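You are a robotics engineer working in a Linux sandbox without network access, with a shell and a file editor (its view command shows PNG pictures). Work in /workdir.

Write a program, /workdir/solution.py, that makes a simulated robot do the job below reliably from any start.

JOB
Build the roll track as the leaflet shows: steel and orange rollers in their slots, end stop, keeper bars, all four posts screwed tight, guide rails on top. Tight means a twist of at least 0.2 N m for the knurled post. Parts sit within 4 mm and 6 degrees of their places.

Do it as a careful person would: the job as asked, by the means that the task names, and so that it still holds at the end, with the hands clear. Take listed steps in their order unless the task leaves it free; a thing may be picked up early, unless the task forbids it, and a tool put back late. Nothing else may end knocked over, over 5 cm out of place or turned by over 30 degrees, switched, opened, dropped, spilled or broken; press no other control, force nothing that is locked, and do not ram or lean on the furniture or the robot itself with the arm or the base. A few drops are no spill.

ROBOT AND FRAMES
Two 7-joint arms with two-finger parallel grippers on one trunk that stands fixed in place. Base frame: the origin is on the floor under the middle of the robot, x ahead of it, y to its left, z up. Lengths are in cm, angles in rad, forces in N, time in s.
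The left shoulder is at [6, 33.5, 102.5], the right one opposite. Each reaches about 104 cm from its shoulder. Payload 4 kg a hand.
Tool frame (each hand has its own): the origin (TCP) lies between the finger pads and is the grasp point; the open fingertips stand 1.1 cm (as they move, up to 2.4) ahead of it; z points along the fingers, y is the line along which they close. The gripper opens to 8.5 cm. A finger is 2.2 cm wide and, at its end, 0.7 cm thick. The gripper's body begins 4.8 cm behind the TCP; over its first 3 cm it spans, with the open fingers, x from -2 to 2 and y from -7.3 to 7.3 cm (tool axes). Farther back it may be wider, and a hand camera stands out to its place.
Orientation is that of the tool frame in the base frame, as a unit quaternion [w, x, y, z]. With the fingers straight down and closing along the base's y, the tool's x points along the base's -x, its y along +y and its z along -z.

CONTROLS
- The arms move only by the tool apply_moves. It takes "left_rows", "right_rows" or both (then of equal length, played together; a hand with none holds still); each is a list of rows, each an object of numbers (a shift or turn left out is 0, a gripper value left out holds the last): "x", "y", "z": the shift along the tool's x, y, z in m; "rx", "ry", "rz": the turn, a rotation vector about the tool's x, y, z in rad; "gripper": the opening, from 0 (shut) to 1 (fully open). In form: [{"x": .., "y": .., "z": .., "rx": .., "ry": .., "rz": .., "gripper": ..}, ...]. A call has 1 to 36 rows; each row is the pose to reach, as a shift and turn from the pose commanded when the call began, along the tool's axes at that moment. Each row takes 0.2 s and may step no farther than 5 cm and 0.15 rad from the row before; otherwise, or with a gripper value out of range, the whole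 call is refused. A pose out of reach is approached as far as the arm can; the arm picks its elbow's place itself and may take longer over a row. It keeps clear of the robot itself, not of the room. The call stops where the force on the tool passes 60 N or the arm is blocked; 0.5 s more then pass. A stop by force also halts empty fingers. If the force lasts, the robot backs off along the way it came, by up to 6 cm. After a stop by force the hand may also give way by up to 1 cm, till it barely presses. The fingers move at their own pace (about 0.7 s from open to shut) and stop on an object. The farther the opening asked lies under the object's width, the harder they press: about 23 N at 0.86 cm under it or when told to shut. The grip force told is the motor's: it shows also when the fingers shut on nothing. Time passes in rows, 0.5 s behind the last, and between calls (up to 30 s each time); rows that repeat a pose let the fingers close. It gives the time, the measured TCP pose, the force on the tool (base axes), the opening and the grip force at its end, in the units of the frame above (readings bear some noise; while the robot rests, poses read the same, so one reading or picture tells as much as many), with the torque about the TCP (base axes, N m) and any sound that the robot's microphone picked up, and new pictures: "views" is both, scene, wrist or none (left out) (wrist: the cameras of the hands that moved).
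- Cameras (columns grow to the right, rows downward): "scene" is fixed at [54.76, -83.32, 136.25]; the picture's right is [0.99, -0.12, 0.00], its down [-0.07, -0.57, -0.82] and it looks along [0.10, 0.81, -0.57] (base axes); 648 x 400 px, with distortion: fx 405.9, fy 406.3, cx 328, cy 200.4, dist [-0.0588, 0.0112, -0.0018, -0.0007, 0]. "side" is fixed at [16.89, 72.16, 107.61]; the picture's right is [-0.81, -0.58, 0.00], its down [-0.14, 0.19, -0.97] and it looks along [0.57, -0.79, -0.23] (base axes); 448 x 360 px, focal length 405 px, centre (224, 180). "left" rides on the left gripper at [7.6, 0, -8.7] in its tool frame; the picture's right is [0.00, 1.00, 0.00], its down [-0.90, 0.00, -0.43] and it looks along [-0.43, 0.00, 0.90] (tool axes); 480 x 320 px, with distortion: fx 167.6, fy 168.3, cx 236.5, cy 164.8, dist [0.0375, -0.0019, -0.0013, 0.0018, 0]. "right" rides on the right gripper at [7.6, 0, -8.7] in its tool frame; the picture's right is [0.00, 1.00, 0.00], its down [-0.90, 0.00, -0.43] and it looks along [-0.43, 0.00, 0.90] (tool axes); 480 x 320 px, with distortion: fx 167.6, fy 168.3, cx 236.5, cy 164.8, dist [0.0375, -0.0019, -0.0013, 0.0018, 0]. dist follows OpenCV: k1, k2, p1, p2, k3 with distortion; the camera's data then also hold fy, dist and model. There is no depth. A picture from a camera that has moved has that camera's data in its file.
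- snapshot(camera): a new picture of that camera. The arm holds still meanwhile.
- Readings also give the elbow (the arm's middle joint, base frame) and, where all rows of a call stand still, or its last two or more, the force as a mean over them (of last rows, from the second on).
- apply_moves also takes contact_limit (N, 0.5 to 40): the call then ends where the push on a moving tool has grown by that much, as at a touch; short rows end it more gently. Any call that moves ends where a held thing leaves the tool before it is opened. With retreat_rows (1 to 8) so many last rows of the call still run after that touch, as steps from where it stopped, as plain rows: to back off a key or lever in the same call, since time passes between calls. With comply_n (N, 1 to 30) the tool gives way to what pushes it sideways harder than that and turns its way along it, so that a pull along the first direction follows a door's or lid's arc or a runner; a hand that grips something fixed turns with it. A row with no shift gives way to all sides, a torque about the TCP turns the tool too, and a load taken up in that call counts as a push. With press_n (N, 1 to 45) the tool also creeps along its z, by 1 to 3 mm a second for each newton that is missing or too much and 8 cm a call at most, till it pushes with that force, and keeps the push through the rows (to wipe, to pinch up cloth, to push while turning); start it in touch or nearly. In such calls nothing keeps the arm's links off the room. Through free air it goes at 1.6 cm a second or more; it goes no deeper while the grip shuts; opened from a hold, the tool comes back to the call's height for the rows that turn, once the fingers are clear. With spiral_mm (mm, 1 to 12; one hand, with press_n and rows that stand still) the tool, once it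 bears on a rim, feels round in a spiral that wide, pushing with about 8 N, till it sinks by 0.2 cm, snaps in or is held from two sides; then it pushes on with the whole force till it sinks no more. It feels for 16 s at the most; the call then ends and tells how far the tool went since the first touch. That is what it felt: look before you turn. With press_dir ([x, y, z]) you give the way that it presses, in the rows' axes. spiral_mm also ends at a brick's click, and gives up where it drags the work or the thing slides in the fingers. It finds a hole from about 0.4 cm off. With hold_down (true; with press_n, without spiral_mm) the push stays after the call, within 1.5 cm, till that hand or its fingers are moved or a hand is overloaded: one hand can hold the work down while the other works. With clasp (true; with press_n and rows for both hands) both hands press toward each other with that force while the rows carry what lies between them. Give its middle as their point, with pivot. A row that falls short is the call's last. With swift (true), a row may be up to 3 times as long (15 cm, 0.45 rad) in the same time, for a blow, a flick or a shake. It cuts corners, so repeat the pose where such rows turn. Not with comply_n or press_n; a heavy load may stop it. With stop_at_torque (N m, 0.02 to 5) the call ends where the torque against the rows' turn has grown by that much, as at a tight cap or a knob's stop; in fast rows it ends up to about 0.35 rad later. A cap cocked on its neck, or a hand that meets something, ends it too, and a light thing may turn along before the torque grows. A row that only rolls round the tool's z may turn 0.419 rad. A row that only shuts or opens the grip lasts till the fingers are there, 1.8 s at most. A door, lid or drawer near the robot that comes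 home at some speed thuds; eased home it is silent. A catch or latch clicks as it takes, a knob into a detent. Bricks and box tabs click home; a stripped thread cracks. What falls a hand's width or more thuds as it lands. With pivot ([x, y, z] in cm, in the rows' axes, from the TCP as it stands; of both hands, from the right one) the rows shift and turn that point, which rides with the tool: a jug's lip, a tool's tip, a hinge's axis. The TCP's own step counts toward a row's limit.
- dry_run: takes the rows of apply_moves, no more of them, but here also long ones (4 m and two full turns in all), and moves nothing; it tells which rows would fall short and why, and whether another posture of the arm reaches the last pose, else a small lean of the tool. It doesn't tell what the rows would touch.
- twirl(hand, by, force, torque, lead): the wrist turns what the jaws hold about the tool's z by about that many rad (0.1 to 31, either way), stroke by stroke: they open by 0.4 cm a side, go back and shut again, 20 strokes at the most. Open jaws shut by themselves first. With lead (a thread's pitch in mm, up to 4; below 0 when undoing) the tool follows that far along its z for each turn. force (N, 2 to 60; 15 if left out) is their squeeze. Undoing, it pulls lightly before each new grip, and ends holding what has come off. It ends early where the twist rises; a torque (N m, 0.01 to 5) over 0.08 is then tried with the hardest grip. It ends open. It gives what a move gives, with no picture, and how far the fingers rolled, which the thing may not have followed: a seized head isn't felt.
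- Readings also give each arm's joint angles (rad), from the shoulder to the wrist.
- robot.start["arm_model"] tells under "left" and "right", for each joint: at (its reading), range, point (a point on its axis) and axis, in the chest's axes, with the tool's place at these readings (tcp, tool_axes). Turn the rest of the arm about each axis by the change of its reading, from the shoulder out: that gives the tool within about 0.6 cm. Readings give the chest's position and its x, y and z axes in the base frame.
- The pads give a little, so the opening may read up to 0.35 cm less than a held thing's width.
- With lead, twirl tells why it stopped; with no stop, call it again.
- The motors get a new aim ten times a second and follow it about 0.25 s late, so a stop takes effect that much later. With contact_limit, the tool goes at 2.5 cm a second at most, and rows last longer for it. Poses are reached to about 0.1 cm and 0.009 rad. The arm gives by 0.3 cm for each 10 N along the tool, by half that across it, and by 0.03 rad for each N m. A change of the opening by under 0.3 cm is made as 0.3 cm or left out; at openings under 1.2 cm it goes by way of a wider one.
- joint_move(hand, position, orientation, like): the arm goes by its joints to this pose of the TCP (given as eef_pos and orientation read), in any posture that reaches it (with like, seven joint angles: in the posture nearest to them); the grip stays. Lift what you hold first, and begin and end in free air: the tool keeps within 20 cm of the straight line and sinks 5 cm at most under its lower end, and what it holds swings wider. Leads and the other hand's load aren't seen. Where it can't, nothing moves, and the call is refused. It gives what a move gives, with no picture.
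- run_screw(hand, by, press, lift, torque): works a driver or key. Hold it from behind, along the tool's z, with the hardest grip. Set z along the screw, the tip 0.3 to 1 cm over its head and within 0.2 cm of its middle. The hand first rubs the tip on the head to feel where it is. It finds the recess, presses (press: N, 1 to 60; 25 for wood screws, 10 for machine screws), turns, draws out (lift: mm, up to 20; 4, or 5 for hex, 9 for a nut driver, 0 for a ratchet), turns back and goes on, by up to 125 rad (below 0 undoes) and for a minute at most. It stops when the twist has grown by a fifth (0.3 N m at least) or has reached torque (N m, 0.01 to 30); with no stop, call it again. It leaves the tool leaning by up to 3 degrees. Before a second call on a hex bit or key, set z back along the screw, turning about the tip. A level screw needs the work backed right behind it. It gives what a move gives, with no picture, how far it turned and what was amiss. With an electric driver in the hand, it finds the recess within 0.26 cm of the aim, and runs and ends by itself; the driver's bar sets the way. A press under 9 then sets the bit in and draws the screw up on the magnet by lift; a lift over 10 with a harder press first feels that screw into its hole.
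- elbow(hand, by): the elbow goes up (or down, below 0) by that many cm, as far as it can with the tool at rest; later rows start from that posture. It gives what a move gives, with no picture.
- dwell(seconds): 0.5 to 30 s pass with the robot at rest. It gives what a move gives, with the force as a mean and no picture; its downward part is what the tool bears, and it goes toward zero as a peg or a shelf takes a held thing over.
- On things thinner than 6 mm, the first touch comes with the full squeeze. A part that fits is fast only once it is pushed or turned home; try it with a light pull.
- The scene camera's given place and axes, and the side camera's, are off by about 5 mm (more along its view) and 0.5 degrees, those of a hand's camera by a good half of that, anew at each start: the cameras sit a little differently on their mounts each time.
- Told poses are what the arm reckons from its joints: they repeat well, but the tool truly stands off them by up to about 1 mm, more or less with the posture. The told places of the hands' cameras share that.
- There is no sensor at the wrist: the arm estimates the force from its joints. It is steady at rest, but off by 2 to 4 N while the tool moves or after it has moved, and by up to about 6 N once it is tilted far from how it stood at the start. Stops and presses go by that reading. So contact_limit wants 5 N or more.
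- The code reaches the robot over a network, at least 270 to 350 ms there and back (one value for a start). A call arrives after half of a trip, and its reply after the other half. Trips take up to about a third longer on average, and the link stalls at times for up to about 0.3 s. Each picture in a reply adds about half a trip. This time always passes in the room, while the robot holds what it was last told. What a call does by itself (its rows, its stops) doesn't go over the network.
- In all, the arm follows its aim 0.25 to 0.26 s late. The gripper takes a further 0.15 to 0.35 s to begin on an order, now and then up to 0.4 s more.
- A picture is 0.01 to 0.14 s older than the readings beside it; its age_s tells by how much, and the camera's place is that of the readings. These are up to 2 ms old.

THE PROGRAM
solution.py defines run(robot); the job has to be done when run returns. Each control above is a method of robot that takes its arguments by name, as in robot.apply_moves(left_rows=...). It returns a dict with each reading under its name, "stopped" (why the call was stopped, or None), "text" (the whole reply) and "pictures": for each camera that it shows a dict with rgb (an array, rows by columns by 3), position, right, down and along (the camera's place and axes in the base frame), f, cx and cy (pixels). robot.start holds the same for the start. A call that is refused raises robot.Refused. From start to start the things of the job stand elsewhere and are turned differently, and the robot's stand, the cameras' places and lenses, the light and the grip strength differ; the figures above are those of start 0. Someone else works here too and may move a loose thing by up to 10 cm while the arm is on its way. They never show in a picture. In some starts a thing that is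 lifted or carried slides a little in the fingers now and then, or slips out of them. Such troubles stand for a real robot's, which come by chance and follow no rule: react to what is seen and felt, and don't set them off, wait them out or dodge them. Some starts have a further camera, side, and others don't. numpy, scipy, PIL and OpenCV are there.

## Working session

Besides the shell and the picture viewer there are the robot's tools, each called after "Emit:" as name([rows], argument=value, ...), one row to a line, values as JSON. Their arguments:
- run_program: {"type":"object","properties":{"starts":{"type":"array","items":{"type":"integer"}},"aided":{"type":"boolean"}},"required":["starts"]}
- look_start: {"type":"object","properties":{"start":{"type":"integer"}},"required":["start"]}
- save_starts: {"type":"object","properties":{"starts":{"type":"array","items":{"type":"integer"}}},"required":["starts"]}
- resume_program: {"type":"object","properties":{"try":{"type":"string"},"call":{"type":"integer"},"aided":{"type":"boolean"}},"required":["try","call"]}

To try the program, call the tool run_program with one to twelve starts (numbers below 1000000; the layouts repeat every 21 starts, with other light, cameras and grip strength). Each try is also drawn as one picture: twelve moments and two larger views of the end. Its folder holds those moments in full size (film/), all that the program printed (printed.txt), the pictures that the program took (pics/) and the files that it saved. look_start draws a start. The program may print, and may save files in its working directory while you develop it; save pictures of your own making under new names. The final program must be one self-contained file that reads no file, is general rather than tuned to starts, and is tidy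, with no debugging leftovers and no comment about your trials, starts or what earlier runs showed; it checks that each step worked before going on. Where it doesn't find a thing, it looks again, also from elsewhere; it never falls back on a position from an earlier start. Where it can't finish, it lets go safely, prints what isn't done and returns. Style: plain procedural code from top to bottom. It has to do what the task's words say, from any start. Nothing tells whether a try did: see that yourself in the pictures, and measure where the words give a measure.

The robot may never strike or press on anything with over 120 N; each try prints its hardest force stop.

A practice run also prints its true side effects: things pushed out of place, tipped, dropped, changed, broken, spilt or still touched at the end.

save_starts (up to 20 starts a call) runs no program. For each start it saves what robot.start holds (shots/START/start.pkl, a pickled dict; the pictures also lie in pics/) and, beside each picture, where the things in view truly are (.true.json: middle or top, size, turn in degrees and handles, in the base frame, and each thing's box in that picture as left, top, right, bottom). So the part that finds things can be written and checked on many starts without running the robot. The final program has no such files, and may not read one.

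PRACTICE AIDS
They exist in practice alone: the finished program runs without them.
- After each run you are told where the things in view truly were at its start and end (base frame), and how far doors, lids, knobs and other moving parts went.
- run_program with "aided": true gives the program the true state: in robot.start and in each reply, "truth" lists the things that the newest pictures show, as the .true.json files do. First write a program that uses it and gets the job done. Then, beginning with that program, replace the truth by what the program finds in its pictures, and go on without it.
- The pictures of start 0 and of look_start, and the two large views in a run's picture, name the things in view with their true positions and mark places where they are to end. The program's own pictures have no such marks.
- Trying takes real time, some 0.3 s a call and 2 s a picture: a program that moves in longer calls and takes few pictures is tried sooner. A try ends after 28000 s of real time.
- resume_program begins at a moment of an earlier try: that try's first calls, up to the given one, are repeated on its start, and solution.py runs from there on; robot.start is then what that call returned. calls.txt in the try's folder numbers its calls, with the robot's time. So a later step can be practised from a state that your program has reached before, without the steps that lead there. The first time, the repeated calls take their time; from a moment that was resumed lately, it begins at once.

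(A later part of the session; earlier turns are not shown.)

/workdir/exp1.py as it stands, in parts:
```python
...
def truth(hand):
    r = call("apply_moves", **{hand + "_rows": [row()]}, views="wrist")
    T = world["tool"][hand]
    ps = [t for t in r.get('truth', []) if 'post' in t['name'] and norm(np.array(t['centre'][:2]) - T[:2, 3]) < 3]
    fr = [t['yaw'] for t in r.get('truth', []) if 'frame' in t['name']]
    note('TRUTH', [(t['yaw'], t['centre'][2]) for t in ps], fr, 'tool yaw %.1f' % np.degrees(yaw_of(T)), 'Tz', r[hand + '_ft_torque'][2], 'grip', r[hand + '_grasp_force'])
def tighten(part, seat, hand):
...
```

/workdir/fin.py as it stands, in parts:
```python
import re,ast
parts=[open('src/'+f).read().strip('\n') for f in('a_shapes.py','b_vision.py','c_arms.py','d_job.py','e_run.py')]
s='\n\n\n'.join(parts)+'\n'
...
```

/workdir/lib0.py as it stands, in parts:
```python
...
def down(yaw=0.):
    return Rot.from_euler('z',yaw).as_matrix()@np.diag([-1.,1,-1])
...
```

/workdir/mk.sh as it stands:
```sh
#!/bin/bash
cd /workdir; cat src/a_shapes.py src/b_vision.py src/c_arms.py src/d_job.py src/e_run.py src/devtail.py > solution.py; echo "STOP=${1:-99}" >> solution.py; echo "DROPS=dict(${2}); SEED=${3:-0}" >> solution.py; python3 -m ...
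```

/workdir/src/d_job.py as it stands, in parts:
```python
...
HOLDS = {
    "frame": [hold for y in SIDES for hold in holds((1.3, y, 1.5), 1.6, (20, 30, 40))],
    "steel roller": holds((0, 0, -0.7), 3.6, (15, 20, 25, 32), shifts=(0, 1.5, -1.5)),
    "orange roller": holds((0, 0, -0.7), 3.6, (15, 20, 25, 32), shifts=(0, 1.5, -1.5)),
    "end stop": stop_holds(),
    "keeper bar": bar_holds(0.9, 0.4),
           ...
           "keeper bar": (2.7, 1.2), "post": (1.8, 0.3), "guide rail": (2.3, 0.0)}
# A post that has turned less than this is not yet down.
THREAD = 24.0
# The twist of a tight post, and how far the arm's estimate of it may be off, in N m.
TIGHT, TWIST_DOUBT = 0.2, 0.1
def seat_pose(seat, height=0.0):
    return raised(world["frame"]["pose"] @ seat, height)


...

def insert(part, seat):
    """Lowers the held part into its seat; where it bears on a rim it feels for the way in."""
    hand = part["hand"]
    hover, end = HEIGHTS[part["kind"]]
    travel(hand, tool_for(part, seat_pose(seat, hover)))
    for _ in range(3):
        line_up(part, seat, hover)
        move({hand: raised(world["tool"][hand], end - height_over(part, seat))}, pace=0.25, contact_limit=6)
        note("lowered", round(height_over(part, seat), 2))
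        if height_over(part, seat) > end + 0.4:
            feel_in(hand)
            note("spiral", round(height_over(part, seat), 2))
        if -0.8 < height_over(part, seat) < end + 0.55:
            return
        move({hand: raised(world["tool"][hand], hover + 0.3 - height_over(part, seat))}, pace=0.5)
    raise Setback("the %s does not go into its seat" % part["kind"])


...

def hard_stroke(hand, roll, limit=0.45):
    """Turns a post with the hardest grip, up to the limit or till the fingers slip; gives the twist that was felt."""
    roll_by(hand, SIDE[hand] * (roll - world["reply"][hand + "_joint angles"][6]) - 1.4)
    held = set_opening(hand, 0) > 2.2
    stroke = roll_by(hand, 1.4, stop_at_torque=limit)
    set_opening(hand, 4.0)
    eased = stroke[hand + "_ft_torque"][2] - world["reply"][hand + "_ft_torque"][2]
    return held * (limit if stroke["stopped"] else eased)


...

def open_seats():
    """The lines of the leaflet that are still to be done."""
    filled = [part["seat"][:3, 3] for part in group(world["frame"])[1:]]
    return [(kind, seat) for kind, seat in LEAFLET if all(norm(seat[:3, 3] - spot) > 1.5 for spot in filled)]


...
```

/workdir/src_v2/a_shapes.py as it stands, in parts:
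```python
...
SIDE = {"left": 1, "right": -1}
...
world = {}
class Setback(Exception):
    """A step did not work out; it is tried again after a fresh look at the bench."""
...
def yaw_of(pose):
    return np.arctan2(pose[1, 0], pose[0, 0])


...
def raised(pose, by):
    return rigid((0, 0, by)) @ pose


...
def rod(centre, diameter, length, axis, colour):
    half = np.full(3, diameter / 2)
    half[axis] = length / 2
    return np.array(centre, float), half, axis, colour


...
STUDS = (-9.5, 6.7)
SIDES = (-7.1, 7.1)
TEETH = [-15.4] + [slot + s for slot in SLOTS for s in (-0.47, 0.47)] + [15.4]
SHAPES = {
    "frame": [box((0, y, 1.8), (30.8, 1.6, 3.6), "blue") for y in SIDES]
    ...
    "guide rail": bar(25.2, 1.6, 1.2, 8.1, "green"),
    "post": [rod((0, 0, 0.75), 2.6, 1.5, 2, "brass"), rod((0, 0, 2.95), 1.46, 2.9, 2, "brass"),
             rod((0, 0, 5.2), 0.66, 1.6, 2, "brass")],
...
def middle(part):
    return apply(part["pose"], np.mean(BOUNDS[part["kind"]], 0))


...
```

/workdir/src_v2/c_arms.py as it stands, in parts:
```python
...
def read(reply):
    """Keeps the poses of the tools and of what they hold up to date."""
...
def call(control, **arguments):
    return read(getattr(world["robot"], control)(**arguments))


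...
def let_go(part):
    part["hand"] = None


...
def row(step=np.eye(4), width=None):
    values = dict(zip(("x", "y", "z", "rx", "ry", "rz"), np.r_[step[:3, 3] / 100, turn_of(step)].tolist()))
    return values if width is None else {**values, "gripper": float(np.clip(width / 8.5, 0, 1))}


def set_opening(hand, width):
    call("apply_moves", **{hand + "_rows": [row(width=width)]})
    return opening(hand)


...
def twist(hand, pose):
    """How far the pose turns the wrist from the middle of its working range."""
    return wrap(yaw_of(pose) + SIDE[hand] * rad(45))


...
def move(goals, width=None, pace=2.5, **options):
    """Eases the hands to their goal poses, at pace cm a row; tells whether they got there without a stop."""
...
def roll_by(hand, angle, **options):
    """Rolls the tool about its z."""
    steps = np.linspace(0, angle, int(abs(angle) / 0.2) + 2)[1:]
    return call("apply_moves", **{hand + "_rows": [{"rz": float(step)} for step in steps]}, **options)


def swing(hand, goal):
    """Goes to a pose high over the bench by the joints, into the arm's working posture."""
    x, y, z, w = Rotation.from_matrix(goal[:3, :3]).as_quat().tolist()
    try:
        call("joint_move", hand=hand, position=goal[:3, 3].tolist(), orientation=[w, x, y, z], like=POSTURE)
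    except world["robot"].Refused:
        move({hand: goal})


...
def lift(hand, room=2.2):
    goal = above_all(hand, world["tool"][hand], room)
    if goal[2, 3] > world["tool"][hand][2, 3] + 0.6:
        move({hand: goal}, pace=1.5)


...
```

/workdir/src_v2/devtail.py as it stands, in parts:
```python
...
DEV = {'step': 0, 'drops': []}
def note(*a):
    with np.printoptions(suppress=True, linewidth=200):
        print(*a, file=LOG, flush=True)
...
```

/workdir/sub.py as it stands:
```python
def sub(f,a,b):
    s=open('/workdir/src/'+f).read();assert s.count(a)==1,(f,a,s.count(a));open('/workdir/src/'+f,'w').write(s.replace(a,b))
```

```bash
cd /workdir; for s in 104 107 111 106; do echo == $s; grep -E "TRUTH|LADDER|TEXT fingers" runs/024_start$s/log.txt | sed -E 's/TRUTH //; s/tool yaw/ty/; s/LADDER/L/; s/ \(left hand\): the.*//; s/stopped in //; s/\[-[0-9.]+\] //' | cut -c1-130 | tr '\n' '|'; echo; done
```

```text
== 104
[(-154.0, 82.9)] ty -93.6 Tz -0.09 grip 21.4|   TEXT fingers rolled: 14.312 | strokes: 6|   TEXT fingers rolled: 10.001 | strokes: 5|[(-105.0, 82.4)] ty -18.6 Tz 0.01 grip 0.0|[(-128.0, 82.4)] ty -41.5 Tz -0.11 grip 22.2|[(-150.0, 82.4)] ty -64.1 Tz -0.03 grip 21.5|[(-160.0, 82.4)] ty -87.1 Tz 0.02 grip 21.5|[(-161.0, 82.4)] ty -110.0 Tz 0.05 grip 21.4|[(-161.0, 82.4)] ty -133.0 Tz -0.01 grip 21.9|[(-161.0, 82.4)] ty -155.8 Tz -0.03 grip 22.0|[(-161.0, 82.4)] ty -29.1 Tz -0.05 grip 0.0|[(-161.0, 82.4)] ty -51.9 Tz -0.05 grip 21.7|[(-161.0, 82.4)] ty -74.8 Tz 0.15 grip 22.5|[(-162.0, 82.4)] ty -97.9 Tz -0.03 grip 22.0|[(-162.0, 82.4)] ty -120.7 Tz 0.03 grip 22.0|[(-162.0, 82.4)] ty -143.8 Tz 0.04 grip 21.7|[(-162.0, 82.4)] ty -166.7 Tz 0.2 grip 22.2|[(-162.0, 82.4)] ty -29.7 Tz 0.09 grip 0.0|[(-162.0, 82.4)] ty -52.3 Tz 0.11 grip 21.4|[(-162.0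, 82.4)] ty -75.0 Tz 0.06 grip 22.0|[(-162.0, 82.4)] ty -98.1 Tz -0.15 grip 21.6|[(-163.0, 82.4)] ty -121.0 Tz 0.11 grip 21.7|[(-163.0, 82.4)] ty -144.3 Tz 0.09 grip 22.0|[(-163.0, 82.4)] ty -166.9 Tz 0.09 grip 21.8|L 0 0.15 True -0.03 row 2|L 0 0.2 True -0.1 row 3|L 0 0.25 False 0.08 None|L 0 0.3 False 0.05 None|L 0 0.35 False 0.19 None|L 0 0.4 False 0.1 None|L 0 0.5 False 0.11 None|L 4 0.05 True 0.04 row 3|L 4 0.1 False -0.11 None|L 4 0.15 False 0.08 None|L 4 0.2 False 0.04 None|[(-164.0, 82.4)] ty -55.9 Tz 0.02 grip 0.0|   TEXT fingers rolled: 3.002 | strokes: 3|[(-165.0, 82.4)] ty -107.8 Tz 0.06 grip 0.3|
== 107
[(-145.0, 82.9)] ty -96.9 Tz -0.03 grip 23.2|   TEXT fingers rolled: 14.312 | strokes: 6|   TEXT fingers rolled: 10.001 | strokes: 5|[(-97.0, 82.4)] ty -23.5 Tz -0.05 grip 0.0|[(-120.0, 82.4)] ty -46.7 Tz -0.07 grip 24.0|[(-143.0, 82.4)] ty -69.2 Tz -0.12 grip 23.7|[(-153.0, 82.4)] ty -92.4 Tz 0.0 grip 24.0|[(-153.0, 82.4)] ty -115.0 Tz 0.02 grip 24.0|[(-154.0, 82.4)] ty -138.3 Tz 0.02 grip 23.7|[(-154.0, 82.4)] ty -161.0 Tz -0.01 grip 23.3|[(-154.0, 82.4)] ty -32.3 Tz 0.14 grip 0.1|[(-154.0, 82.4)] ty -55.2 Tz 0.07 grip 23.4|[(-154.0, 82.4)] ty -78.0 Tz 0.1 grip 24.0|[(-154.0, 82.4)] ty -101.0 Tz -0.09 grip 24.0|[(-154.0, 82.4)] ty -123.8 Tz 0.13 grip 23.6|[(-155.0, 82.4)] ty -146.8 Tz 0.03 grip 23.9|[(-155.0, 82.4)] ty -169.8 Tz -0.05 grip 23.4|[(-155.0, 82.4)] ty -33.2 Tz -0.05 grip 0.0|[(-155.0, 82.4)] ty -56.1 Tz 0.09 grip 24.0|[(-155.0, 82.4)] ty -78.8 Tz 0.14 grip 24.4|[(-155.0, 82.4)] ty -101.6 Tz 0.16 grip 23.8|[(-155.0, 82.4)] ty -124.6 Tz -0.05 grip 23.7|[(-156.0, 82.4)] ty -147.6 Tz 0.18 grip 24.1|[(-156.0, 82.4)] ty -170.2 Tz 0.1 grip 23.6|L 0 0.15 True -0.02 row 2|L 0 0.2 True -0.2 row 2|L 0 0.25 True -0.12 row 5|L 0 0.3 True -0.05 row 3|L 0 0.35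 False 0.08 None|L 0 0.4 False 0.01 None|L 0 0.5 False 0.08 None|L 4 0.05 True -0.07 row 4|L 4 0.1 False -0.19 None|L 4 0.15 True -0.05 row 3|L 4 0.2 False 0.08 None|[(-156.0, 82.4)] ty -60.4 Tz 0.03 grip 0.2|   TEXT fingers rolled: 3.002 | strokes: 3|[(-157.0, 82.4)] ty -112.0 Tz 0.04 grip 0.1|
== 111
[(-160.0, 82.9)] ty -91.9 Tz 0.11 grip 31.6|   TEXT fingers rolled: 14.486 | strokes: 6|   TEXT fingers rolled: 10.001 | strokes: 5|[(-123.0, 82.4)] ty -20.1 Tz 0.04 grip 0.0|[(-146.0, 82.4)] ty -43.1 Tz -0.02 grip 31.6|[(-168.0, 82.4)] ty -65.9 Tz 0.09 grip 32.1|[(-171.0, 82.4)] ty -89.0 Tz 0.14 grip 32.0|[(-171.0, 82.4)] ty -112.0 Tz 0.08 grip 31.7|[(-171.0, 82.4)] ty -134.6 Tz 0.09 grip 32.2|[(-171.0, 82.4)] ty -157.9 Tz -0.04 grip 32.1|[(-171.0, 82.4)] ty -30.2 Tz -0.06 grip 0.1|[(-171.0, 82.4)] ty -52.9 Tz -0.01 grip 31.8|[(-171.0, 82.4)] ty -75.9 Tz -0.01 grip 31.7|[(-172.0, 82.4)] ty -98.6 Tz 0.05 grip 31.6|[(-172.0, 82.4)] ty -122.0 Tz -0.12 grip 32.4|[(-172.0, 82.4)] ty -144.4 Tz 0.11 grip 32.1|[(-172.0, 82.4)] ty -167.5 Tz 0.19 grip 31.6|[(-172.0, 82.4)] ty -31.4 Tz 0.08 grip 0.0|[(-172.0, 82.4)] ty -54.3 Tz 0.0 grip 31.6|[(-172.0, 82.4)] ty -77.1 Tz 0.07 grip 31.5|[(-173.0, 82.4)] ty -100.0 Tz 0.08 grip 31.7|[(-173.0, 82.4)] ty -122.8 Tz 0.06 grip 31.7|[(-173.0, 82.4)] ty -145.7 Tz 0.01 grip 32.2|[(-173.0, 82.4)] ty -168.6 Tz -0.01 grip 31.5|L 0 0.15 True -0.06 row 3|L 0 0.2 True -0.11 row 2|L 0 0.25 False 0.08 None|L 0 0.3 True -0.18 row 2|L 0 0.35 True -0.04 row 2|L 0 0.4 False 0.21 None|L 0 0.5 False 0.03 None|L 4 0.05 False -0.06 None|L 4 0.1 True 0.02 row 2|L 4 0.15 True -0.04 row 3|L 4 0.2 False -0.1 None|[(-174.0, 82.4)] ty -56.8 Tz 0.0 grip 0.1|   TEXT fingers rolled: 3.002 | strokes: 3|[(-174.0, 82.4)] ty -108.8 Tz -0.05 grip 0.0|
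== 106
[(-126.0, 82.9)] ty -96.3 Tz 0.03 grip 31.4|   TEXT fingers rolled: 14.312 | strokes: 6|   TEXT fingers rolled: 10.001 | strokes: 5|[(-79.0, 82.4)] ty -22.8 Tz -0.04 grip 0.1|[(-102.0, 82.4)] ty -45.7 Tz 0.05 grip 30.9|[(-125.0, 82.4)] ty -68.6 Tz 0.01 grip 30.9|[(-137.0, 82.4)] ty -91.5 Tz 0.14 grip 31.0|[(-137.0, 82.4)] ty -114.2 Tz 0.04 grip 30.5|[(-137.0, 82.4)] ty -137.6 Tz -0.05 grip 30.5|[(-138.0, 82.4)] ty -160.3 Tz -0.02 grip 30.4|[(-138.0, 82.4)] ty -31.6 Tz -0.06 grip 0.0|[(-138.0, 82.4)] ty -54.1 Tz 0.19 grip 30.6|[(-138.0, 82.4)] ty -76.9 Tz 0.12 grip 30.3|[(-138.0, 82.4)] ty -99.9 Tz 0.16 grip 30.9|[(-138.0, 82.4)] ty -122.8 Tz 0.03 grip 31.1|[(-139.0, 82.4)] ty -146.0 Tz -0.03 grip 30.9|[(-139.0, 82.4)] ty -169.0 Tz 0.02 grip 30.8|[(-139.0, 82.4)] ty -31.8 Tz -0.1 grip 0.1|[(-139.0, 82.4)] ty -54.5 Tz 0.23 grip 31.5|[(-139.0, 82.4)] ty -77.5 Tz 0.08 grip 31.4|[(-139.0, 82.4)] ty -100.4 Tz 0.09 grip 30.7|[(-139.0, 82.4)] ty -123.3 Tz -0.02 grip 30.6|[(-140.0, 82.4)] ty -146.2 Tz 0.09 grip 31.2|[(-140.0, 82.4)] ty -169.2 Tz 0.08 grip 30.5|L 0 0.15 True -0.28 row 2|L 0 0.2 True -0.04 row 2|L 0 0.25 True -0.21 row 3|L 0 0.3 True -0.24 row 3|L 0 0.35 False 0.1 None|L 0 0.4 False 0.17 None|L 0 0.5 False 0.23 None|L 4 0.05 True 0.06 row 3|L 4 0.1 False -0.09 None|L 4 0.15 True 0.02 row 3|L 4 0.2 False -0.02 None|[(-140.0, 82.4)] ty -58.4 Tz 0.06 grip 0.1|   TEXT fingers rolled: 3.002 | strokes: 3|[(-141.0, 82.4)] ty -110.1 Tz -0.04 grip 0.1|
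```

```bash
cd /workdir; grep -n -A8 "twirl {'by': 10" runs/024_start104/log.txt | cut -c1-200 | head -9; grep -A5 "twirl {'by': 10" runs/024_start106/log.txt | cut -c1-120 | head -6
cat > exp_head.py <<'E'
import numpy as np
from scipy.spatial.transform import Rotation
H='left';S={}
def mv(rows,tag='',**k):
    r=S['robot'].apply_moves(left_rows=rows,**k);S['r']=r
    ps=[(t['yaw'],t['centre'][2]) for t in r.get('truth',[]) if 'post' in t['name'] and t['centre'][2]>80] if 'views' in k else ''
    if tag: print(tag,'z',r[H+'_eef_pos'][2],'F',r[H+'_ft_force'],'T',r[H+'_ft_torque'][2],'w',r[H+'_width'],'g',r[H+'_grasp_force'],ps,(r['stopped'] or '')[:25])
    return r
def dz(d,tag='',n=3,**k): return mv([{'z':d/100*(i+1)/n} for i in range(n)],tag,**k)
def grip(w,tag=''): return mv([{'gripper':w/8.5}],tag)
def roll(a,tag='',**k):
    return mv([{'rz':float(s)} for s in np.linspace(0,a,int(abs(a)/.2)+2)[1:]],tag,**k)
def pic(tag): return mv([{}],tag,views='wrist')
E
cat exp_head.py > solution.py; cat >> solution.py <<'E'
def run(robot):
    S['robot']=robot
    pic('start')
    grip(0);roll(1.6);grip(4);pic('seated');roll(-1.6)
    for k in range(2):
        dz(-0.4,'up');grip(0,'shut')
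        for i in range(7): dz(0.15,'push%d'%i,n=2)
        mv([{}]*5,'held');grip(4,'open');dz(-0.65,'back')
    pic('after push')
    dz(-0.95,'up');grip(0,'shaft')
    for p in (15,25,35):
        mv([{}]*4,'press',press_n=p)
        roll(1.4,'rolled',press_n=p);pic('press %d'%p)
        grip(4);dz(-0.9);roll(-1.4);dz(S['r'][H+'_eef_pos'][2]-83.5,'up');grip(0)
    grip(4);dz(-3)
E
```

```text
108: #57 259s twirl {'by': 10.0, 'lead': 1.0, 'force': 30, 'torque': 0.35} l n0 [66.28, 8.84, 82.38] F[0.3, 0.1, 0.6] w3.91 T-0.08 J-0.1,0.4 
109-   TEXT fingers rolled: 10.001 | strokes: 5
110- #58 260s apply_moves  l n1 [66.29, 8.84, 82.39] F[0.3, 0.3, 0.5] w3.91 T-0.08 J-0.1,0.4 
111- #59 261s apply_moves {'contact_limit': 8} l n2 [66.27, 8.8, 82.49] F[-0.3, 0.3, 0.6] w3.91 T-0.08 J-0.1,0.4 
112- #60 262s apply_moves  l n1 [66.26, 8.8, 82.48] F[-0.1, 0.4, 0.6] w3.91 T-0.08 J-0.1,0.4 
113- #61 264s apply_moves  l n3 [66.3, 8.77, 82.47] F[0.7, 1.5, 0.4] w3.91 T0.01 J-0.0,-0.0 
114- #62 265s apply_moves {'views': 'wrist'} l n1 [66.29, 8.76, 82.47] F[0.7, 1.5, 0.4] w3.91 T0.01 J-0.0,-0.0 
115-TRUTH [(-105.0, 82.4)] [-79.0] tool yaw -18.6 Tz 0.01 grip 0.0
116- #63 267s apply_moves  l n1 [66.3, 8.76, 82.47] F[0.8, 1.4, 0.5] w2.59 T0.0 J-0.0,-0.0 
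 #56 258s twirl {'by': 10.0, 'lead': 1.0, 'force': 30, 'torque': 0.35} l n0 [67.97, 7.11, 82.28] F[-2.0, 0.6, 0.7] w3.92
   TEXT fingers rolled: 10.001 | strokes: 5
 #57 259s apply_moves  l n1 [67.98, 7.11, 82.28] F[-1.9, 0.8, 0.6] w3.92 T0.02 J-0.1,0.4 
 #58 260s apply_moves {'contact_limit': 8} l n2 [67.94, 7.1, 82.5] F[-1.3, 1.2, -0.5] w3.92 T-0.07 J-0.1,0.4 
 #59 261s apply_moves  l n1 [67.95, 7.1, 82.52] F[-1.3, 1.4, -0.5] w3.92 T-0.06 J-0.1,0.4 
 #60 263s apply_moves  l n3 [67.99, 7.05, 82.49] F[-0.5, -0.1, 0.0] w3.92 T-0.01 J-0.0,0.0 
```

Emit:
resume_program(try="024_start104", call=61, aided=true)

```text
start 104: the program ran to its end; ended at 360 s after 59 calls; force stops 0; side effects: none; picture: runs/025_start104/film.png
truly, at the start (base frame, cm): track frame middle [75.1, 0.9, 77.3], turned -79.0 degrees; steel roller middle [74.6, 24.9, 76.4], turned -105.0 degrees; steel roller middle [77.1, -31.6, 76.4], turned -84.0 degrees; rubber brake roller middle [78.3, 38.4, 76.4], turned -105.0 degrees; steel roller middle [76.4, -24.6, 76.4], turned -84.0 degrees; rubber brake roller middle [76.4, 31.6, 76.4], turned -105.0 degrees; end stop middle [71.2, -38.4, 76.5], turned -98.0 degrees; keeper bar middle [60.1, 16.1, 74.4], turned -93.0 degrees; guide rail middle [55.1, 12.2, 74.6], turned -90.0 degrees; keeper bar middle [60.7, -13.9, 74.4], turned -85.0 degrees; guide rail middle [55.7, -14.9, 74.6], turned -90.0 degrees; knurled post middle [55.6, 34.8, 77.0], turned -71.0 degrees; knurled post middle [55.9, -31.9, 77.0], turned -81.0 degrees; knurled post middle [63.0, 37.0, 77.0], turned -106.0 degrees; knurled post middle [62.2, -33.2, 77.0], turned -113.0 degrees; short roller rack middle [76.7, -27.9, 74.5], turned -84.0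 degrees
truly, at the end (base frame, cm): track frame middle [75.1, 0.9, 77.3], turned -79.0 degrees; steel roller middle [74.6, 24.9, 76.4], turned -105.0 degrees; steel roller middle [77.1, -31.6, 76.4], turned -84.0 degrees; rubber brake roller middle [78.3, 38.4, 76.4], turned -105.0 degrees; steel roller middle [76.4, -24.6, 76.4], turned -84.0 degrees; rubber brake roller middle [76.4, 31.6, 76.4], turned -105.0 degrees; end stop middle [71.2, -38.4, 76.5], turned -98.0 degrees; keeper bar middle [67.9, 0.8, 78.9], turned -78.0 degrees; guide rail middle [55.1, 12.2, 74.6], turned -90.0 degrees; keeper bar middle [60.7, -13.9, 74.4], turned -85.0 degrees; guide rail middle [55.7, -14.9, 74.6], turned -90.0 degrees; knurled post middle [55.6, 34.8, 77.0], turned -71.0 degrees; knurled post middle [55.9, -31.9, 77.0], turned -81.0 degrees; knurled post middle [66.3, 8.8, 82.4], turned -163.0 degrees; knurled post middle [62.2, -33.2, 77.0], turned -113.0 degrees; long roller rack middle [76.5, 31.8, 74.5], turned -105.0 degrees
start z 82.5 F [0.7, 1.5, 0.4] T 0.01 w 3.91 g 0.1 [(-105.0, 82.4)] 
seated z 82.49 F [-1.9, 2.2, 0.4] T -0.02 w 4.01 g 0.1 [(-161.0, 82.4)] 
up z 82.96 F [-0.8, 0.5, 0.0] T 0.0 w 4.01 g 0.0  
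shut z 82.94 F [-1.3, -1.0, 0.2] T -0.06 w 2.59 g 21.8  
push0 z 82.94 F [-2.4, -1.6, 3.2] T 0.08 w 2.59 g 21.4  
push1 z 82.93 F [-3.0, -1.6, 4.5] T 0.02 w 2.59 g 21.9  
push2 z 82.93 F [-4.0, 0.1, 7.1] T -0.01 w 2.59 g 21.5  
push3 z 82.93 F [-4.6, 0.4, 8.6] T 0.0 w 2.59 g 21.9  
push4 z 82.9 F [-5.4, 0.5, 10.9] T 0.02 w 2.59 g 21.7  
push5 z 82.76 F [-5.2, 0.6, 11.5] T 0.03 w 2.59 g 21.6  
push6 z 82.62 F [-4.7, 1.0, 11.2] T 0.03 w 2.59 g 22.4  
held z 82.61 F [-4.5, 1.0, 11.2] T 0.02 w 2.59 g 21.9  
open z 82.6 F [-1.1, 0.5, 1.5] T 0.0 w 4.01 g 0.0  
back z 82.53 F [-1.8, 0.8, 0.3] T -0.08 w 4.01 g 0.1  
up z 82.93 F [-1.6, 0.3, 0.0] T -0.03 w 4.01 g 0.0  
shut z 82.93 F [-1.1, 0.0, 0.7] T 0.04 w 2.59 g 21.9  
push0 z 82.93 F [-2.7, -0.9, 3.8] T 0.08 w 2.59 g 21.9  
push1 z 82.93 F [-3.3, -0.8, 5.1] T -0.03 w 2.59 g 21.5  
push2 z 82.93 F [-4.4, -0.2, 7.8] T 0.03 w 2.59 g 22.1  
push3 z 82.93 F [-4.8, 0.9, 9.2] T 0.0 w 2.59 g 21.7  
push4 z 82.89 F [-5.5, 1.4, 11.2] T -0.01 w 2.59 g 21.8  
push5 z 82.76 F [-2.7, 0.7, 11.2] T 0.03 w 2.59 g 22.1  
push6 z 82.66 F [-3.1, 1.2, 11.9] T 0.01 w 2.59 g 22.4  
held z 82.62 F [-2.9, 1.0, 11.8] T 0.02 w 2.59 g 22.0  
open z 82.61 F [-0.8, 0.4, 0.5] T 0.01 w 4.01 g 0.1  
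back z 82.49 F [0.0, 0.8, 0.6] T -0.01 w 4.01 g 0.0  
after push z 82.47 F [-0.1, 0.8, 0.5] T -0.01 w 4.01 g 0.0 [(-161.0, 82.4)] 
up z 83.43 F [-1.4, 1.0, 0.3] T 0.01 w 4.01 g 0.0  
shaft z 83.52 F [-2.4, -1.3, 4.0] T -0.01 w 1.51 g 21.9  
press z 83.51 F [-6.9, 0.3, 15.5] T -0.01 w 1.51 g 21.6  
rolled z 83.49 F [-6.4, 1.7, 15.1] T 0.15 w 1.49 g 21.8  
press 15 z 83.49 F [-6.3, 1.3, 15.1] T 0.09 w 1.49 g 21.5 [(-161.0, 82.4)] 
up z 83.48 F [-0.2, 1.0, 0.2] T -0.06 w 4.01 g 0.0  
press z 83.5 F [-9.2, 3.0, 24.0] T 0.04 w 1.49 g 21.9  
rolled z 83.49 F [-10.4, 2.8, 25.6] T 0.09 w 1.49 g 21.4  
press 25 z 83.49 F [-10.1, 2.7, 25.6] T 0.05 w 1.49 g 21.0 [(-162.0, 82.4)] 
up z 83.58 F [-0.7, 1.0, -1.0] T -0.09 w 4.01 g 0.0  
press z 83.5 F [-13.2, 4.4, 29.6] T -0.07 w 1.49 g 21.4  
rolled z 83.51 F [-13.9, -0.1, 37.2] T 0.18 w 1.49 g 22.2  
press 35 z 83.51 F [-12.8, -1.0, 36.2] T 0.16 w 1.49 g 22.0 [(-163.0, 82.4)] 
up z 83.51 F [-0.2, -0.3, 0.3] T 0.02 w 4.01 g 0.1
```

```bash
cd /workdir; d=$(ls -d runs/025*); cat $d/printed.txt
```

```text
start z 82.5 F [0.7, 1.5, 0.4] T 0.01 w 3.91 g 0.1 [(-105.0, 82.4)] 
seated z 82.49 F [-1.9, 2.2, 0.4] T -0.02 w 4.01 g 0.1 [(-161.0, 82.4)] 
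up z 82.96 F [-0.8, 0.5, 0.0] T 0.0 w 4.01 g 0.0  
shut z 82.94 F [-1.3, -1.0, 0.2] T -0.06 w 2.59 g 21.8  
push0 z 82.94 F [-2.4, -1.6, 3.2] T 0.08 w 2.59 g 21.4  
push1 z 82.93 F [-3.0, -1.6, 4.5] T 0.02 w 2.59 g 21.9  
push2 z 82.93 F [-4.0, 0.1, 7.1] T -0.01 w 2.59 g 21.5  
push3 z 82.93 F [-4.6, 0.4, 8.6] T 0.0 w 2.59 g 21.9  
push4 z 82.9 F [-5.4, 0.5, 10.9] T 0.02 w 2.59 g 21.7  
push5 z 82.76 F [-5.2, 0.6, 11.5] T 0.03 w 2.59 g 21.6  
push6 z 82.62 F [-4.7, 1.0, 11.2] T 0.03 w 2.59 g 22.4  
held z 82.61 F [-4.5, 1.0, 11.2] T 0.02 w 2.59 g 21.9  
open z 82.6 F [-1.1, 0.5, 1.5] T 0.0 w 4.01 g 0.0  
back z 82.53 F [-1.8, 0.8, 0.3] T -0.08 w 4.01 g 0.1  
up z 82.93 F [-1.6, 0.3, 0.0] T -0.03 w 4.01 g 0.0  
shut z 82.93 F [-1.1, 0.0, 0.7] T 0.04 w 2.59 g 21.9  
push0 z 82.93 F [-2.7, -0.9, 3.8] T 0.08 w 2.59 g 21.9  
push1 z 82.93 F [-3.3, -0.8, 5.1] T -0.03 w 2.59 g 21.5  
push2 z 82.93 F [-4.4, -0.2, 7.8] T 0.03 w 2.59 g 22.1  
push3 z 82.93 F [-4.8, 0.9, 9.2] T 0.0 w 2.59 g 21.7  
push4 z 82.89 F [-5.5, 1.4, 11.2] T -0.01 w 2.59 g 21.8  
push5 z 82.76 F [-2.7, 0.7, 11.2] T 0.03 w 2.59 g 22.1  
push6 z 82.66 F [-3.1, 1.2, 11.9] T 0.01 w 2.59 g 22.4  
held z 82.62 F [-2.9, 1.0, 11.8] T 0.02 w 2.59 g 22.0  
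open z 82.61 F [-0.8, 0.4, 0.5] T 0.01 w 4.01 g 0.1  
back z 82.49 F [0.0, 0.8, 0.6] T -0.01 w 4.01 g 0.0  
after push z 82.47 F [-0.1, 0.8, 0.5] T -0.01 w 4.01 g 0.0 [(-161.0, 82.4)] 
up z 83.43 F [-1.4, 1.0, 0.3] T 0.01 w 4.01 g 0.0  
shaft z 83.52 F [-2.4, -1.3, 4.0] T -0.01 w 1.51 g 21.9  
press z 83.51 F [-6.9, 0.3, 15.5] T -0.01 w 1.51 g 21.6  
rolled z 83.49 F [-6.4, 1.7, 15.1] T 0.15 w 1.49 g 21.8  
press 15 z 83.49 F [-6.3, 1.3, 15.1] T 0.09 w 1.49 g 21.5 [(-161.0, 82.4)] 
up z 83.48 F [-0.2, 1.0, 0.2] T -0.06 w 4.01 g 0.0  
press z 83.5 F [-9.2, 3.0, 24.0] T 0.04 w 1.49 g 21.9  
rolled z 83.49 F [-10.4, 2.8, 25.6] T 0.09 w 1.49 g 21.4  
press 25 z 83.49 F [-10.1, 2.7, 25.6] T 0.05 w 1.49 g 21.0 [(-162.0, 82.4)] 
up z 83.58 F [-0.7, 1.0, -1.0] T -0.09 w 4.01 g 0.0  
press z 83.5 F [-13.2, 4.4, 29.6] T -0.07 w 1.49 g 21.4  
rolled z 83.51 F [-13.9, -0.1, 37.2] T 0.18 w 1.49 g 22.2  
press 35 z 83.51 F [-12.8, -1.0, 36.2] T 0.16 w 1.49 g 22.0 [(-163.0, 82.4)] 
up z 83.51 F [-0.2, -0.3, 0.3] T 0.02 w 4.01 g 0.1  
```

```bash
cd /workdir; cat exp_head.py > solution.py; cat >> solution.py <<'E'
def toz(z): dz(S['r'][H+'_eef_pos'][2]-z)
def undo():
    grip(4);toz(82.5);roll(1.2);grip(0);roll(-1.2);grip(4);pic('undone')
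def run(robot):
    S['robot']=robot
    pic('start')
    grip(0);roll(1.6);grip(4);pic('seated');roll(-1.6)
    for k in range(3):
        mv([{'rz':0.2*(i+1),'gripper':0} for i in range(8)]);grip(4);roll(-1.6);pic('impact')
    undo()
    toz(82.0);grip(0);roll(1.6);grip(4);roll(-1.6);pic('deep')
    undo()
    for w in (2.0,0):
        grip(4);toz(82.5);grip(0);roll(1.6);grip(4);roll(-1.6);pic('plain')
        for k in range(2):
            toz(83.7);grip(w);mv([{}]*10,'press',press_n=45)
            roll(0.6,'rolled',press_n=45);pic('top w%.1f'%w)
            dz(-1.6,'lift');grip(4);roll(-0.6)
        undo()
    dz(-3)
E
```

```text
(no output)
```

Emit:
resume_program(try="024_start104", call=61, aided=true)

```text
start 104: the program ran to its end; ended at 440 s after 99 calls; force stops 0; side effects: none; picture: runs/026_start104/film.png
truly, at the start (base frame, cm): track frame middle [75.1, 0.9, 77.3], turned -79.0 degrees; steel roller middle [74.6, 24.9, 76.4], turned -105.0 degrees; steel roller middle [77.1, -31.6, 76.4], turned -84.0 degrees; rubber brake roller middle [78.3, 38.4, 76.4], turned -105.0 degrees; steel roller middle [76.4, -24.6, 76.4], turned -84.0 degrees; rubber brake roller middle [76.4, 31.6, 76.4], turned -105.0 degrees; end stop middle [71.2, -38.4, 76.5], turned -98.0 degrees; keeper bar middle [60.1, 16.1, 74.4], turned -93.0 degrees; guide rail middle [55.1, 12.2, 74.6], turned -90.0 degrees; keeper bar middle [60.7, -13.9, 74.4], turned -85.0 degrees; guide rail middle [55.7, -14.9, 74.6], turned -90.0 degrees; knurled post middle [55.6, 34.8, 77.0], turned -71.0 degrees; knurled post middle [55.9, -31.9, 77.0], turned -81.0 degrees; knurled post middle [63.0, 37.0, 77.0], turned -106.0 degrees; knurled post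 middle [62.2, -33.2, 77.0], turned -113.0 degrees; short roller rack middle [76.7, -27.9, 74.5], turned -84.0 degrees
truly, at the end (base frame, cm): track frame middle [75.1, 0.9, 77.3], turned -79.0 degrees; steel roller middle [74.6, 24.9, 76.4], turned -105.0 degrees; steel roller middle [77.1, -31.6, 76.4], turned -84.0 degrees; rubber brake roller middle [78.3, 38.4, 76.4], turned -105.0 degrees; steel roller middle [76.4, -24.6, 76.4], turned -84.0 degrees; rubber brake roller middle [76.4, 31.6, 76.4], turned -105.0 degrees; end stop middle [71.2, -38.4, 76.5], turned -98.0 degrees; keeper bar middle [67.9, 0.8, 78.9], turned -78.0 degrees; guide rail middle [55.1, 12.2, 74.6], turned -90.0 degrees; keeper bar middle [60.7, -13.9, 74.4], turned -85.0 degrees; guide rail middle [55.7, -14.9, 74.6], turned -90.0 degrees; knurled post middle [55.6, 34.8, 77.0], turned -71.0 degrees; knurled post middle [55.9, -31.9, 77.0], turned -81.0 degrees; knurled post middle [66.3, 8.9, 82.4], turned -165.0 degrees; knurled post middle [62.2, -33.2, 77.0], turned -113.0 degrees; long roller rack middle [76.5, 31.8, 74.5], turned -105.0 degrees
start z 82.5 F [0.7, 1.5, 0.4] T 0.01 w 3.91 g 0.1 [(-105.0, 82.4)] 
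seated z 82.49 F [-1.9, 2.2, 0.4] T -0.02 w 4.01 g 0.1 [(-161.0, 82.4)] 
impact z 82.53 F [-0.5, 0.1, 0.9] T -0.03 w 4.01 g 0.2 [(-162.0, 82.4)] 
impact z 82.5 F [-0.4, 1.5, -0.5] T 0.0 w 4.01 g 0.0 [(-163.0, 82.4)] 
impact z 82.51 F [-0.5, 0.6, 0.6] T -0.06 w 4.01 g 0.0 [(-163.0, 82.4)] 
undone z 82.46 F [0.9, 1.8, 0.1] T 0.02 w 4.01 g 0.1 [(-163.0, 82.4)] 
deep z 81.99 F [-1.5, 0.3, 1.3] T 0.06 w 4.01 g 0.1 [(-164.0, 82.4)] 
undone z 82.55 F [-0.2, 0.2, 0.5] T -0.08 w 4.01 g 0.1 [(-163.0, 82.4)] 
plain z 82.47 F [-0.9, 0.8, 0.2] T 0.05 w 4.01 g 0.0 [(-163.0, 82.4)] 
press z 83.41 F [-14.5, 8.3, 43.6] T -0.02 w 2.33 g 6.3  
rolled z 83.49 F [-6.4, 1.0, 45.1] T 0.04 w 1.56 g 0.1  
top w2.0 z 83.39 F [-6.0, 1.2, 44.2] T 0.1 w 2.64 g 9.7 [(-165.0, 82.4)] 
lift z 83.49 F [-0.9, -3.0, 24.2] T -0.05 w 1.68 g 6.8  
press z 83.46 F [-15.6, 5.2, 44.9] T 0.14 w 1.73 g 11.0  
rolled z 83.5 F [-2.8, -0.3, 3.9] T -0.1 w 1.87 g 0.0  stopped in row 3 (left ha
top w2.0 z 83.5 F [-2.2, -1.2, 3.8] T -0.1 w 1.85 g 0.0 [(-165.0, 82.4)] 
lift z 85.02 F [-1.4, -0.2, 1.1] T -0.13 w 1.85 g 0.3  
undone z 82.46 F [-1.0, 0.3, 0.8] T 0.04 w 4.03 g 0.1 [(-165.0, 82.4)] 
plain z 82.51 F [-1.0, 0.7, -0.1] T 0.03 w 4.03 g 0.0 [(-165.0, 82.4)] 
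press z 83.47 F [-18.0, 11.0, 45.3] T 0.04 w 1.49 g 22.1  
rolled z 83.5 F [-12.9, 3.7, 44.2] T 0.07 w 1.49 g 22.0  
top w0.0 z 83.5 F [-12.8, 3.7, 43.9] T 0.06 w 1.49 g 22.0 [(-165.0, 82.4)] 
lift z 83.5 F [-4.8, -0.5, 22.6] T 0.05 w 1.49 g 22.0  
press z 83.5 F [-15.5, 11.3, 44.6] T -0.08 w 1.49 g 22.3  
rolled z 83.5 F [-13.5, 4.4, 44.0] T 0.02 w 1.49 g 21.9  
top w0.0 z 83.5 F [-13.2, 4.4, 43.7] T -0.04 w 1.49 g 22.2 [(-165.0, 82.4)] 
lift z 83.5 F [-5.0, 0.3, 23.6] T 0.03 w 1.49 g 22.1  
undone z 82.42 F [-1.0, 0.4, 0.5] T 0.07 w 4.03 g 0.1 [(-165.0, 82.4)]
```

```bash
cd /workdir; cat exp_head.py > solution.py; cat >> solution.py <<'E'
def toz(z): dz(S['r'][H+'_eef_pos'][2]-z)
def stroke(a,tag,**k):
    toz(83.7);grip(0);mv([{}]*8,tag+' press',press_n=45)
    r=roll(a,tag+' rolled',press_n=45,**k)
    mv([{}]*10,tag+' eased',press_n=1);grip(4)
    pic(tag)
    roll(-a)
def run(robot):
    S['robot']=robot
    pic('start')
    stroke(0.8,'free',stop_at_torque=0.2)
    toz(82.5);grip(0);roll(0.8);grip(4);pic('seated');roll(-0.8)
    for k in range(2): stroke(1.4,'full')
    for lim in (.2,.25,.3,.35,.4): stroke(1.4,'lim%.2f'%lim,stop_at_torque=lim)
    dz(-3)
E
```

```text
(no output)
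```

Emit:
resume_program(try="024_start104", call=61, aided=true)

```text
start 104: the program ran to its end; ended at 398 s after 72 calls; force stops 0; side effects: none; picture: runs/027_start104/film.png
truly, at the start (base frame, cm): track frame middle [75.1, 0.9, 77.3], turned -79.0 degrees; steel roller middle [74.6, 24.9, 76.4], turned -105.0 degrees; steel roller middle [77.1, -31.6, 76.4], turned -84.0 degrees; rubber brake roller middle [78.3, 38.4, 76.4], turned -105.0 degrees; steel roller middle [76.4, -24.6, 76.4], turned -84.0 degrees; rubber brake roller middle [76.4, 31.6, 76.4], turned -105.0 degrees; end stop middle [71.2, -38.4, 76.5], turned -98.0 degrees; keeper bar middle [60.1, 16.1, 74.4], turned -93.0 degrees; guide rail middle [55.1, 12.2, 74.6], turned -90.0 degrees; keeper bar middle [60.7, -13.9, 74.4], turned -85.0 degrees; guide rail middle [55.7, -14.9, 74.6], turned -90.0 degrees; knurled post middle [55.6, 34.8, 77.0], turned -71.0 degrees; knurled post middle [55.9, -31.9, 77.0], turned -81.0 degrees; knurled post middle [63.0, 37.0, 77.0], turned -106.0 degrees; knurled post middle [62.2, -33.2, 77.0], turned -113.0 degrees; short roller rack middle [76.7, -27.9, 74.5], turned -84.0 degrees
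truly, at the end (base frame, cm): track frame middle [75.1, 0.9, 77.3], turned -79.0 degrees; steel roller middle [74.6, 24.9, 76.4], turned -105.0 degrees; steel roller middle [77.1, -31.6, 76.4], turned -84.0 degrees; rubber brake roller middle [78.3, 38.4, 76.4], turned -105.0 degrees; steel roller middle [76.4, -24.6, 76.4], turned -84.0 degrees; rubber brake roller middle [76.4, 31.6, 76.4], turned -105.0 degrees; end stop middle [71.2, -38.4, 76.5], turned -98.0 degrees; keeper bar middle [67.9, 0.8, 78.9], turned -78.0 degrees; guide rail middle [55.1, 12.2, 74.6], turned -90.0 degrees; keeper bar middle [60.7, -13.9, 74.4], turned -85.0 degrees; guide rail middle [55.7, -14.9, 74.6], turned -90.0 degrees; knurled post middle [55.6, 34.8, 77.0], turned -71.0 degrees; knurled post middle [55.9, -31.9, 77.0], turned -81.0 degrees; knurled post middle [66.3, 8.8, 82.4], turned -167.0 degrees; knurled post middle [62.2, -33.2, 77.0], turned -113.0 degrees; long roller rack middle [76.5, 31.8, 74.5], turned -105.0 degrees
start z 82.5 F [0.7, 1.5, 0.4] T 0.01 w 3.91 g 0.1 [(-105.0, 82.4)] 
free press z 83.5 F [-17.9, 7.2, 45.2] T 0.09 w 1.49 g 21.8  
free rolled z 83.48 F [-17.1, 5.2, 45.5] T 0.09 w 1.49 g 21.8  
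free eased z 83.49 F [0.5, -2.9, 1.2] T 0.05 w 1.49 g 22.4  
free z 83.47 F [-0.7, 0.7, 0.6] T 0.04 w 4.03 g 0.1 [(-147.0, 82.4)] 
seated z 82.49 F [-1.5, -0.2, 1.4] T -0.05 w 4.01 g 0.0 [(-161.0, 82.4)] 
full press z 83.47 F [-19.0, 7.7, 45.9] T 0.0 w 1.49 g 22.2  
full rolled z 83.48 F [-17.2, 1.2, 44.3] T 0.17 w 1.49 g 21.5  
full eased z 83.5 F [-1.0, -6.9, 2.1] T -0.02 w 1.49 g 21.7  
full z 83.5 F [-0.5, -0.2, 0.8] T -0.04 w 4.01 g 0.0 [(-167.0, 82.4)] 
full press z 83.47 F [-17.8, 5.7, 44.4] T 0.09 w 1.49 g 21.1  
full rolled z 83.5 F [-15.2, -2.1, 45.5] T 0.24 w 1.49 g 21.6  
full eased z 83.51 F [0.8, -10.2, 1.3] T 0.11 w 1.49 g 21.4  
full z 83.52 F [-0.6, -0.4, 1.4] T 0.02 w 4.01 g 0.0 [(-167.0, 82.4)] 
lim0.20 press z 83.5 F [-17.0, 4.9, 44.8] T 0.12 w 1.49 g 22.1  
lim0.20 rolled z 83.52 F [-1.2, -0.6, 2.5] T -0.11 w 1.49 g 21.8  stopped in row 1 (left ha
lim0.20 eased z 83.52 F [-0.7, -0.1, 1.0] T -0.05 w 1.49 g 21.8  
lim0.20 z 83.55 F [0.1, 0.2, 0.2] T -0.02 w 4.01 g 0.0 [(-167.0, 82.4)] 
lim0.25 press z 83.47 F [-20.4, 8.5, 45.2] T 0.15 w 1.49 g 22.2  
lim0.25 rolled z 83.49 F [-4.8, 1.7, 4.2] T -0.03 w 1.49 g 21.9  stopped in row 2 (left ha
lim0.25 eased z 83.49 F [-4.2, 1.3, 1.4] T 0.01 w 1.49 g 22.3  
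lim0.25 z 83.71 F [-0.7, 0.7, 0.6] T -0.04 w 4.01 g 0.0 [(-167.0, 82.4)] 
lim0.30 press z 83.49 F [-18.5, 6.8, 45.7] T 0.0 w 1.49 g 21.9  
lim0.30 rolled z 83.5 F [-1.9, 0.1, 4.2] T -0.09 w 1.49 g 21.9  stopped in row 1 (left ha
lim0.30 eased z 83.5 F [1.6, -2.5, 0.4] T -0.06 w 1.49 g 21.6  
lim0.30 z 83.91 F [-1.0, 0.5, 0.7] T -0.06 w 4.01 g 0.1 [(-167.0, 82.4)] 
lim0.35 press z 83.46 F [-14.3, 6.1, 44.8] T 0.09 w 1.49 g 21.6  
lim0.35 rolled z 83.46 F [-2.6, 2.9, 2.9] T -0.01 w 1.49 g 21.7  stopped in row 3 (left ha
lim0.35 eased z 83.46 F [-2.8, 2.7, 1.2] T -0.04 w 1.49 g 21.4  
lim0.35 z 83.57 F [-0.8, -0.2, 0.3] T -0.05 w 4.01 g 0.1 [(-167.0, 82.4)] 
lim0.40 press z 83.47 F [-12.8, 6.0, 44.3] T -0.06 w 1.49 g 21.9  
lim0.40 rolled z 83.48 F [-2.8, 1.8, 2.3] T 0.0 w 1.49 g 21.7  stopped in row 3 (left ha
lim0.40 eased z 83.48 F [-3.5, 1.6, 1.3] T -0.03 w 1.49 g 21.8  
lim0.40 z 83.53 F [-0.9, -0.4, 0.1] T 0.02 w 4.01 g 0.0 [(-167.0, 82.4)]
```

```bash
cd /workdir; python3 - <<'E'
from sub import sub
s=open('src/d_job.py').read()
a=s.index('def hard_stroke');b=s.index('def open_seats')
s=s[:a]+'''def pressed_stroke(hand, roll, height, **options):
    """Turns a post by its shank with the fingertips pressed on the knurl, which gives more twist than a pinch.

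    Tells whether the stroke was stopped by the twist.
    """
    roll_by(hand, SIDE[hand] * (roll - world["reply"][hand + "_joint angles"][6]) - 1.4)
    move({hand: raised(world["tool"][hand], height - world["tool"][hand][2, 3])}, pace=0.5)
    set_opening(hand, 0)
    bear_down(hand, 45)
    stopped = roll_by(hand, 1.4, press_n=45, **options)["stopped"]
    note("stroke", stopped)
    bear_down(hand, 3)
    set_opening(hand, 4.0)
    return bool(stopped)


def tighten(part, seat, hand):
    """Twirls the post down its thread till the twist rises, and ends with pressed strokes that prove it tight."""
    roll = world["reply"][hand + "_joint angles"][6]
    knurl = (seat_pose(seat) @ HOLDS["post"][0]["tool"])[2, 3]
    let_go(part)
    turned = rises = 0
    while turned < 1.7 * THREAD and rises < (1 if turned > THREAD else 3):
        reply = call("twirl", hand=hand, by=15.0, lead=1.0, force=30, torque=0.35)
        turned += reply["fingers rolled"]
        rises += bool(reply["stopped"]) or reply["fingers rolled"] < 13.4
        set_opening(hand, 4.0)
        move({hand: raised(world["tool"][hand], knurl - world["tool"][hand][2, 3])}, pace=0.25, contact_limit=8)
    note("turned", turned, rises)
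    pressed_stroke(hand, roll, knurl + 1.4)
    tight = any(pressed_stroke(hand, roll, knurl + 1.4, stop_at_torque=TIGHT + TWIST_DOUBT) for _ in range(4))
    roll_by(hand, SIDE[hand] * (roll - world["reply"][hand + "_joint angles"][6]))
    lift(hand)
    if not tight:
        raise Setback("the post does not get tight")


'''+s[b:]
open('src/d_job.py','w').write(s)
sub('c_arms.py','''def swing(hand, goal):''','''def bear_down(hand, force):
    call("apply_moves", **{hand + "_rows": [row()] * 10}, press_n=force)


def swing(hand, goal):''')
E
grep -n "turned" runs/01[4-9]*/log.txt runs/02[0-2]*/log.txt | sed 's/.*turned //' | tr '\n' '|'; grep -n "THREAD" src/*.py
```

```text
25.482 1|25.499000000000002 1|24.94 1|25.22 1|25.307000000000002 1|25.673000000000002 1|26.389 1|28.937000000000005 1|30.02 1|26.284 1|46.44200000000001 1|26.511000000000003 1|29.338999999999995 1|29.636000000000003 1|25.743000000000002 1|26.459000000000003 1|26.354 1|25.394 1|26.878 1|26.18 1|26.372 1|25.569000000000003 1|27.558 1|27.733 1|41.870000000000005 1|27.401000000000003 1|41.346000000000004 1|26.878 1|35.709 1|src/d_job.py:423:THREAD = 24.0
src/d_job.py:542:    while turned < 1.7 * THREAD and rises < (1 if turned > THREAD else 3):
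```

```bash
cd /workdir; python3 - <<'E'
from sub import sub
sub('d_job.py','''    set_opening(hand, 0)
    bear_down(hand, 45)
    stopped = roll_by(hand, 1.4, press_n=45, **options)["stopped"]
    note("stroke", stopped)
    bear_down(hand, 3)
    set_opening(hand, 4.0)
    return bool(stopped)
''','''    stopped = False
    if abs(set_opening(hand, 0) - SHANK) < 0.4:
        bear_down(hand, 45)
        stopped = bool(roll_by(hand, 1.4, press_n=45, **options)["stopped"])
        note("stroke", world["reply"]["stopped"])
        bear_down(hand, 3)
    set_opening(hand, 4.0)
    return stopped
''')
sub('d_job.py','''# A post that has turned less than this is not yet down.
''','''SHANK = 1.46
# A post that has turned less than this is not yet down.
''')
sub('d_job.py','''SHANK = 1.46
''','')
sub('a_shapes.py','''rod((0, 0, 2.95), 1.46, 2.9, 2, "brass")''','''rod((0, 0, 2.95), SHANK, 2.9, 2, "brass")''')
sub('a_shapes.py','''SIDES = (-7.1, 7.1)
''','''SIDES = (-7.1, 7.1)
SHANK = 1.46
''')
sub('devtail.py','''def insert(part, seat):''','''_tighten = tighten
def tighten(part, seat, hand):
    note('CAPTURE', hand, 'from', DEV.get('pick'), 'tool yaw %.1f' % np.degrees(yaw_of(world['tool'][hand])), 'at', seat_pose(seat)[:2, 3].round(1), 'grip', world['reply'][hand + '_grasp_force'])
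    return _tighten(part, seat, hand)
_pick = pick
def pick(part, hands):
    hand = _pick(part, hands); DEV['pick'] = (middle(part)[:2].round(1).tolist(), round(float(np.degrees(yaw_of(world['tool'][hand]))), 1)); return hand
def insert(part, seat):''')
E
python3 fin.py; ./mk.sh 99
```

```text
unused top: set()
1433 lines; long: []
```

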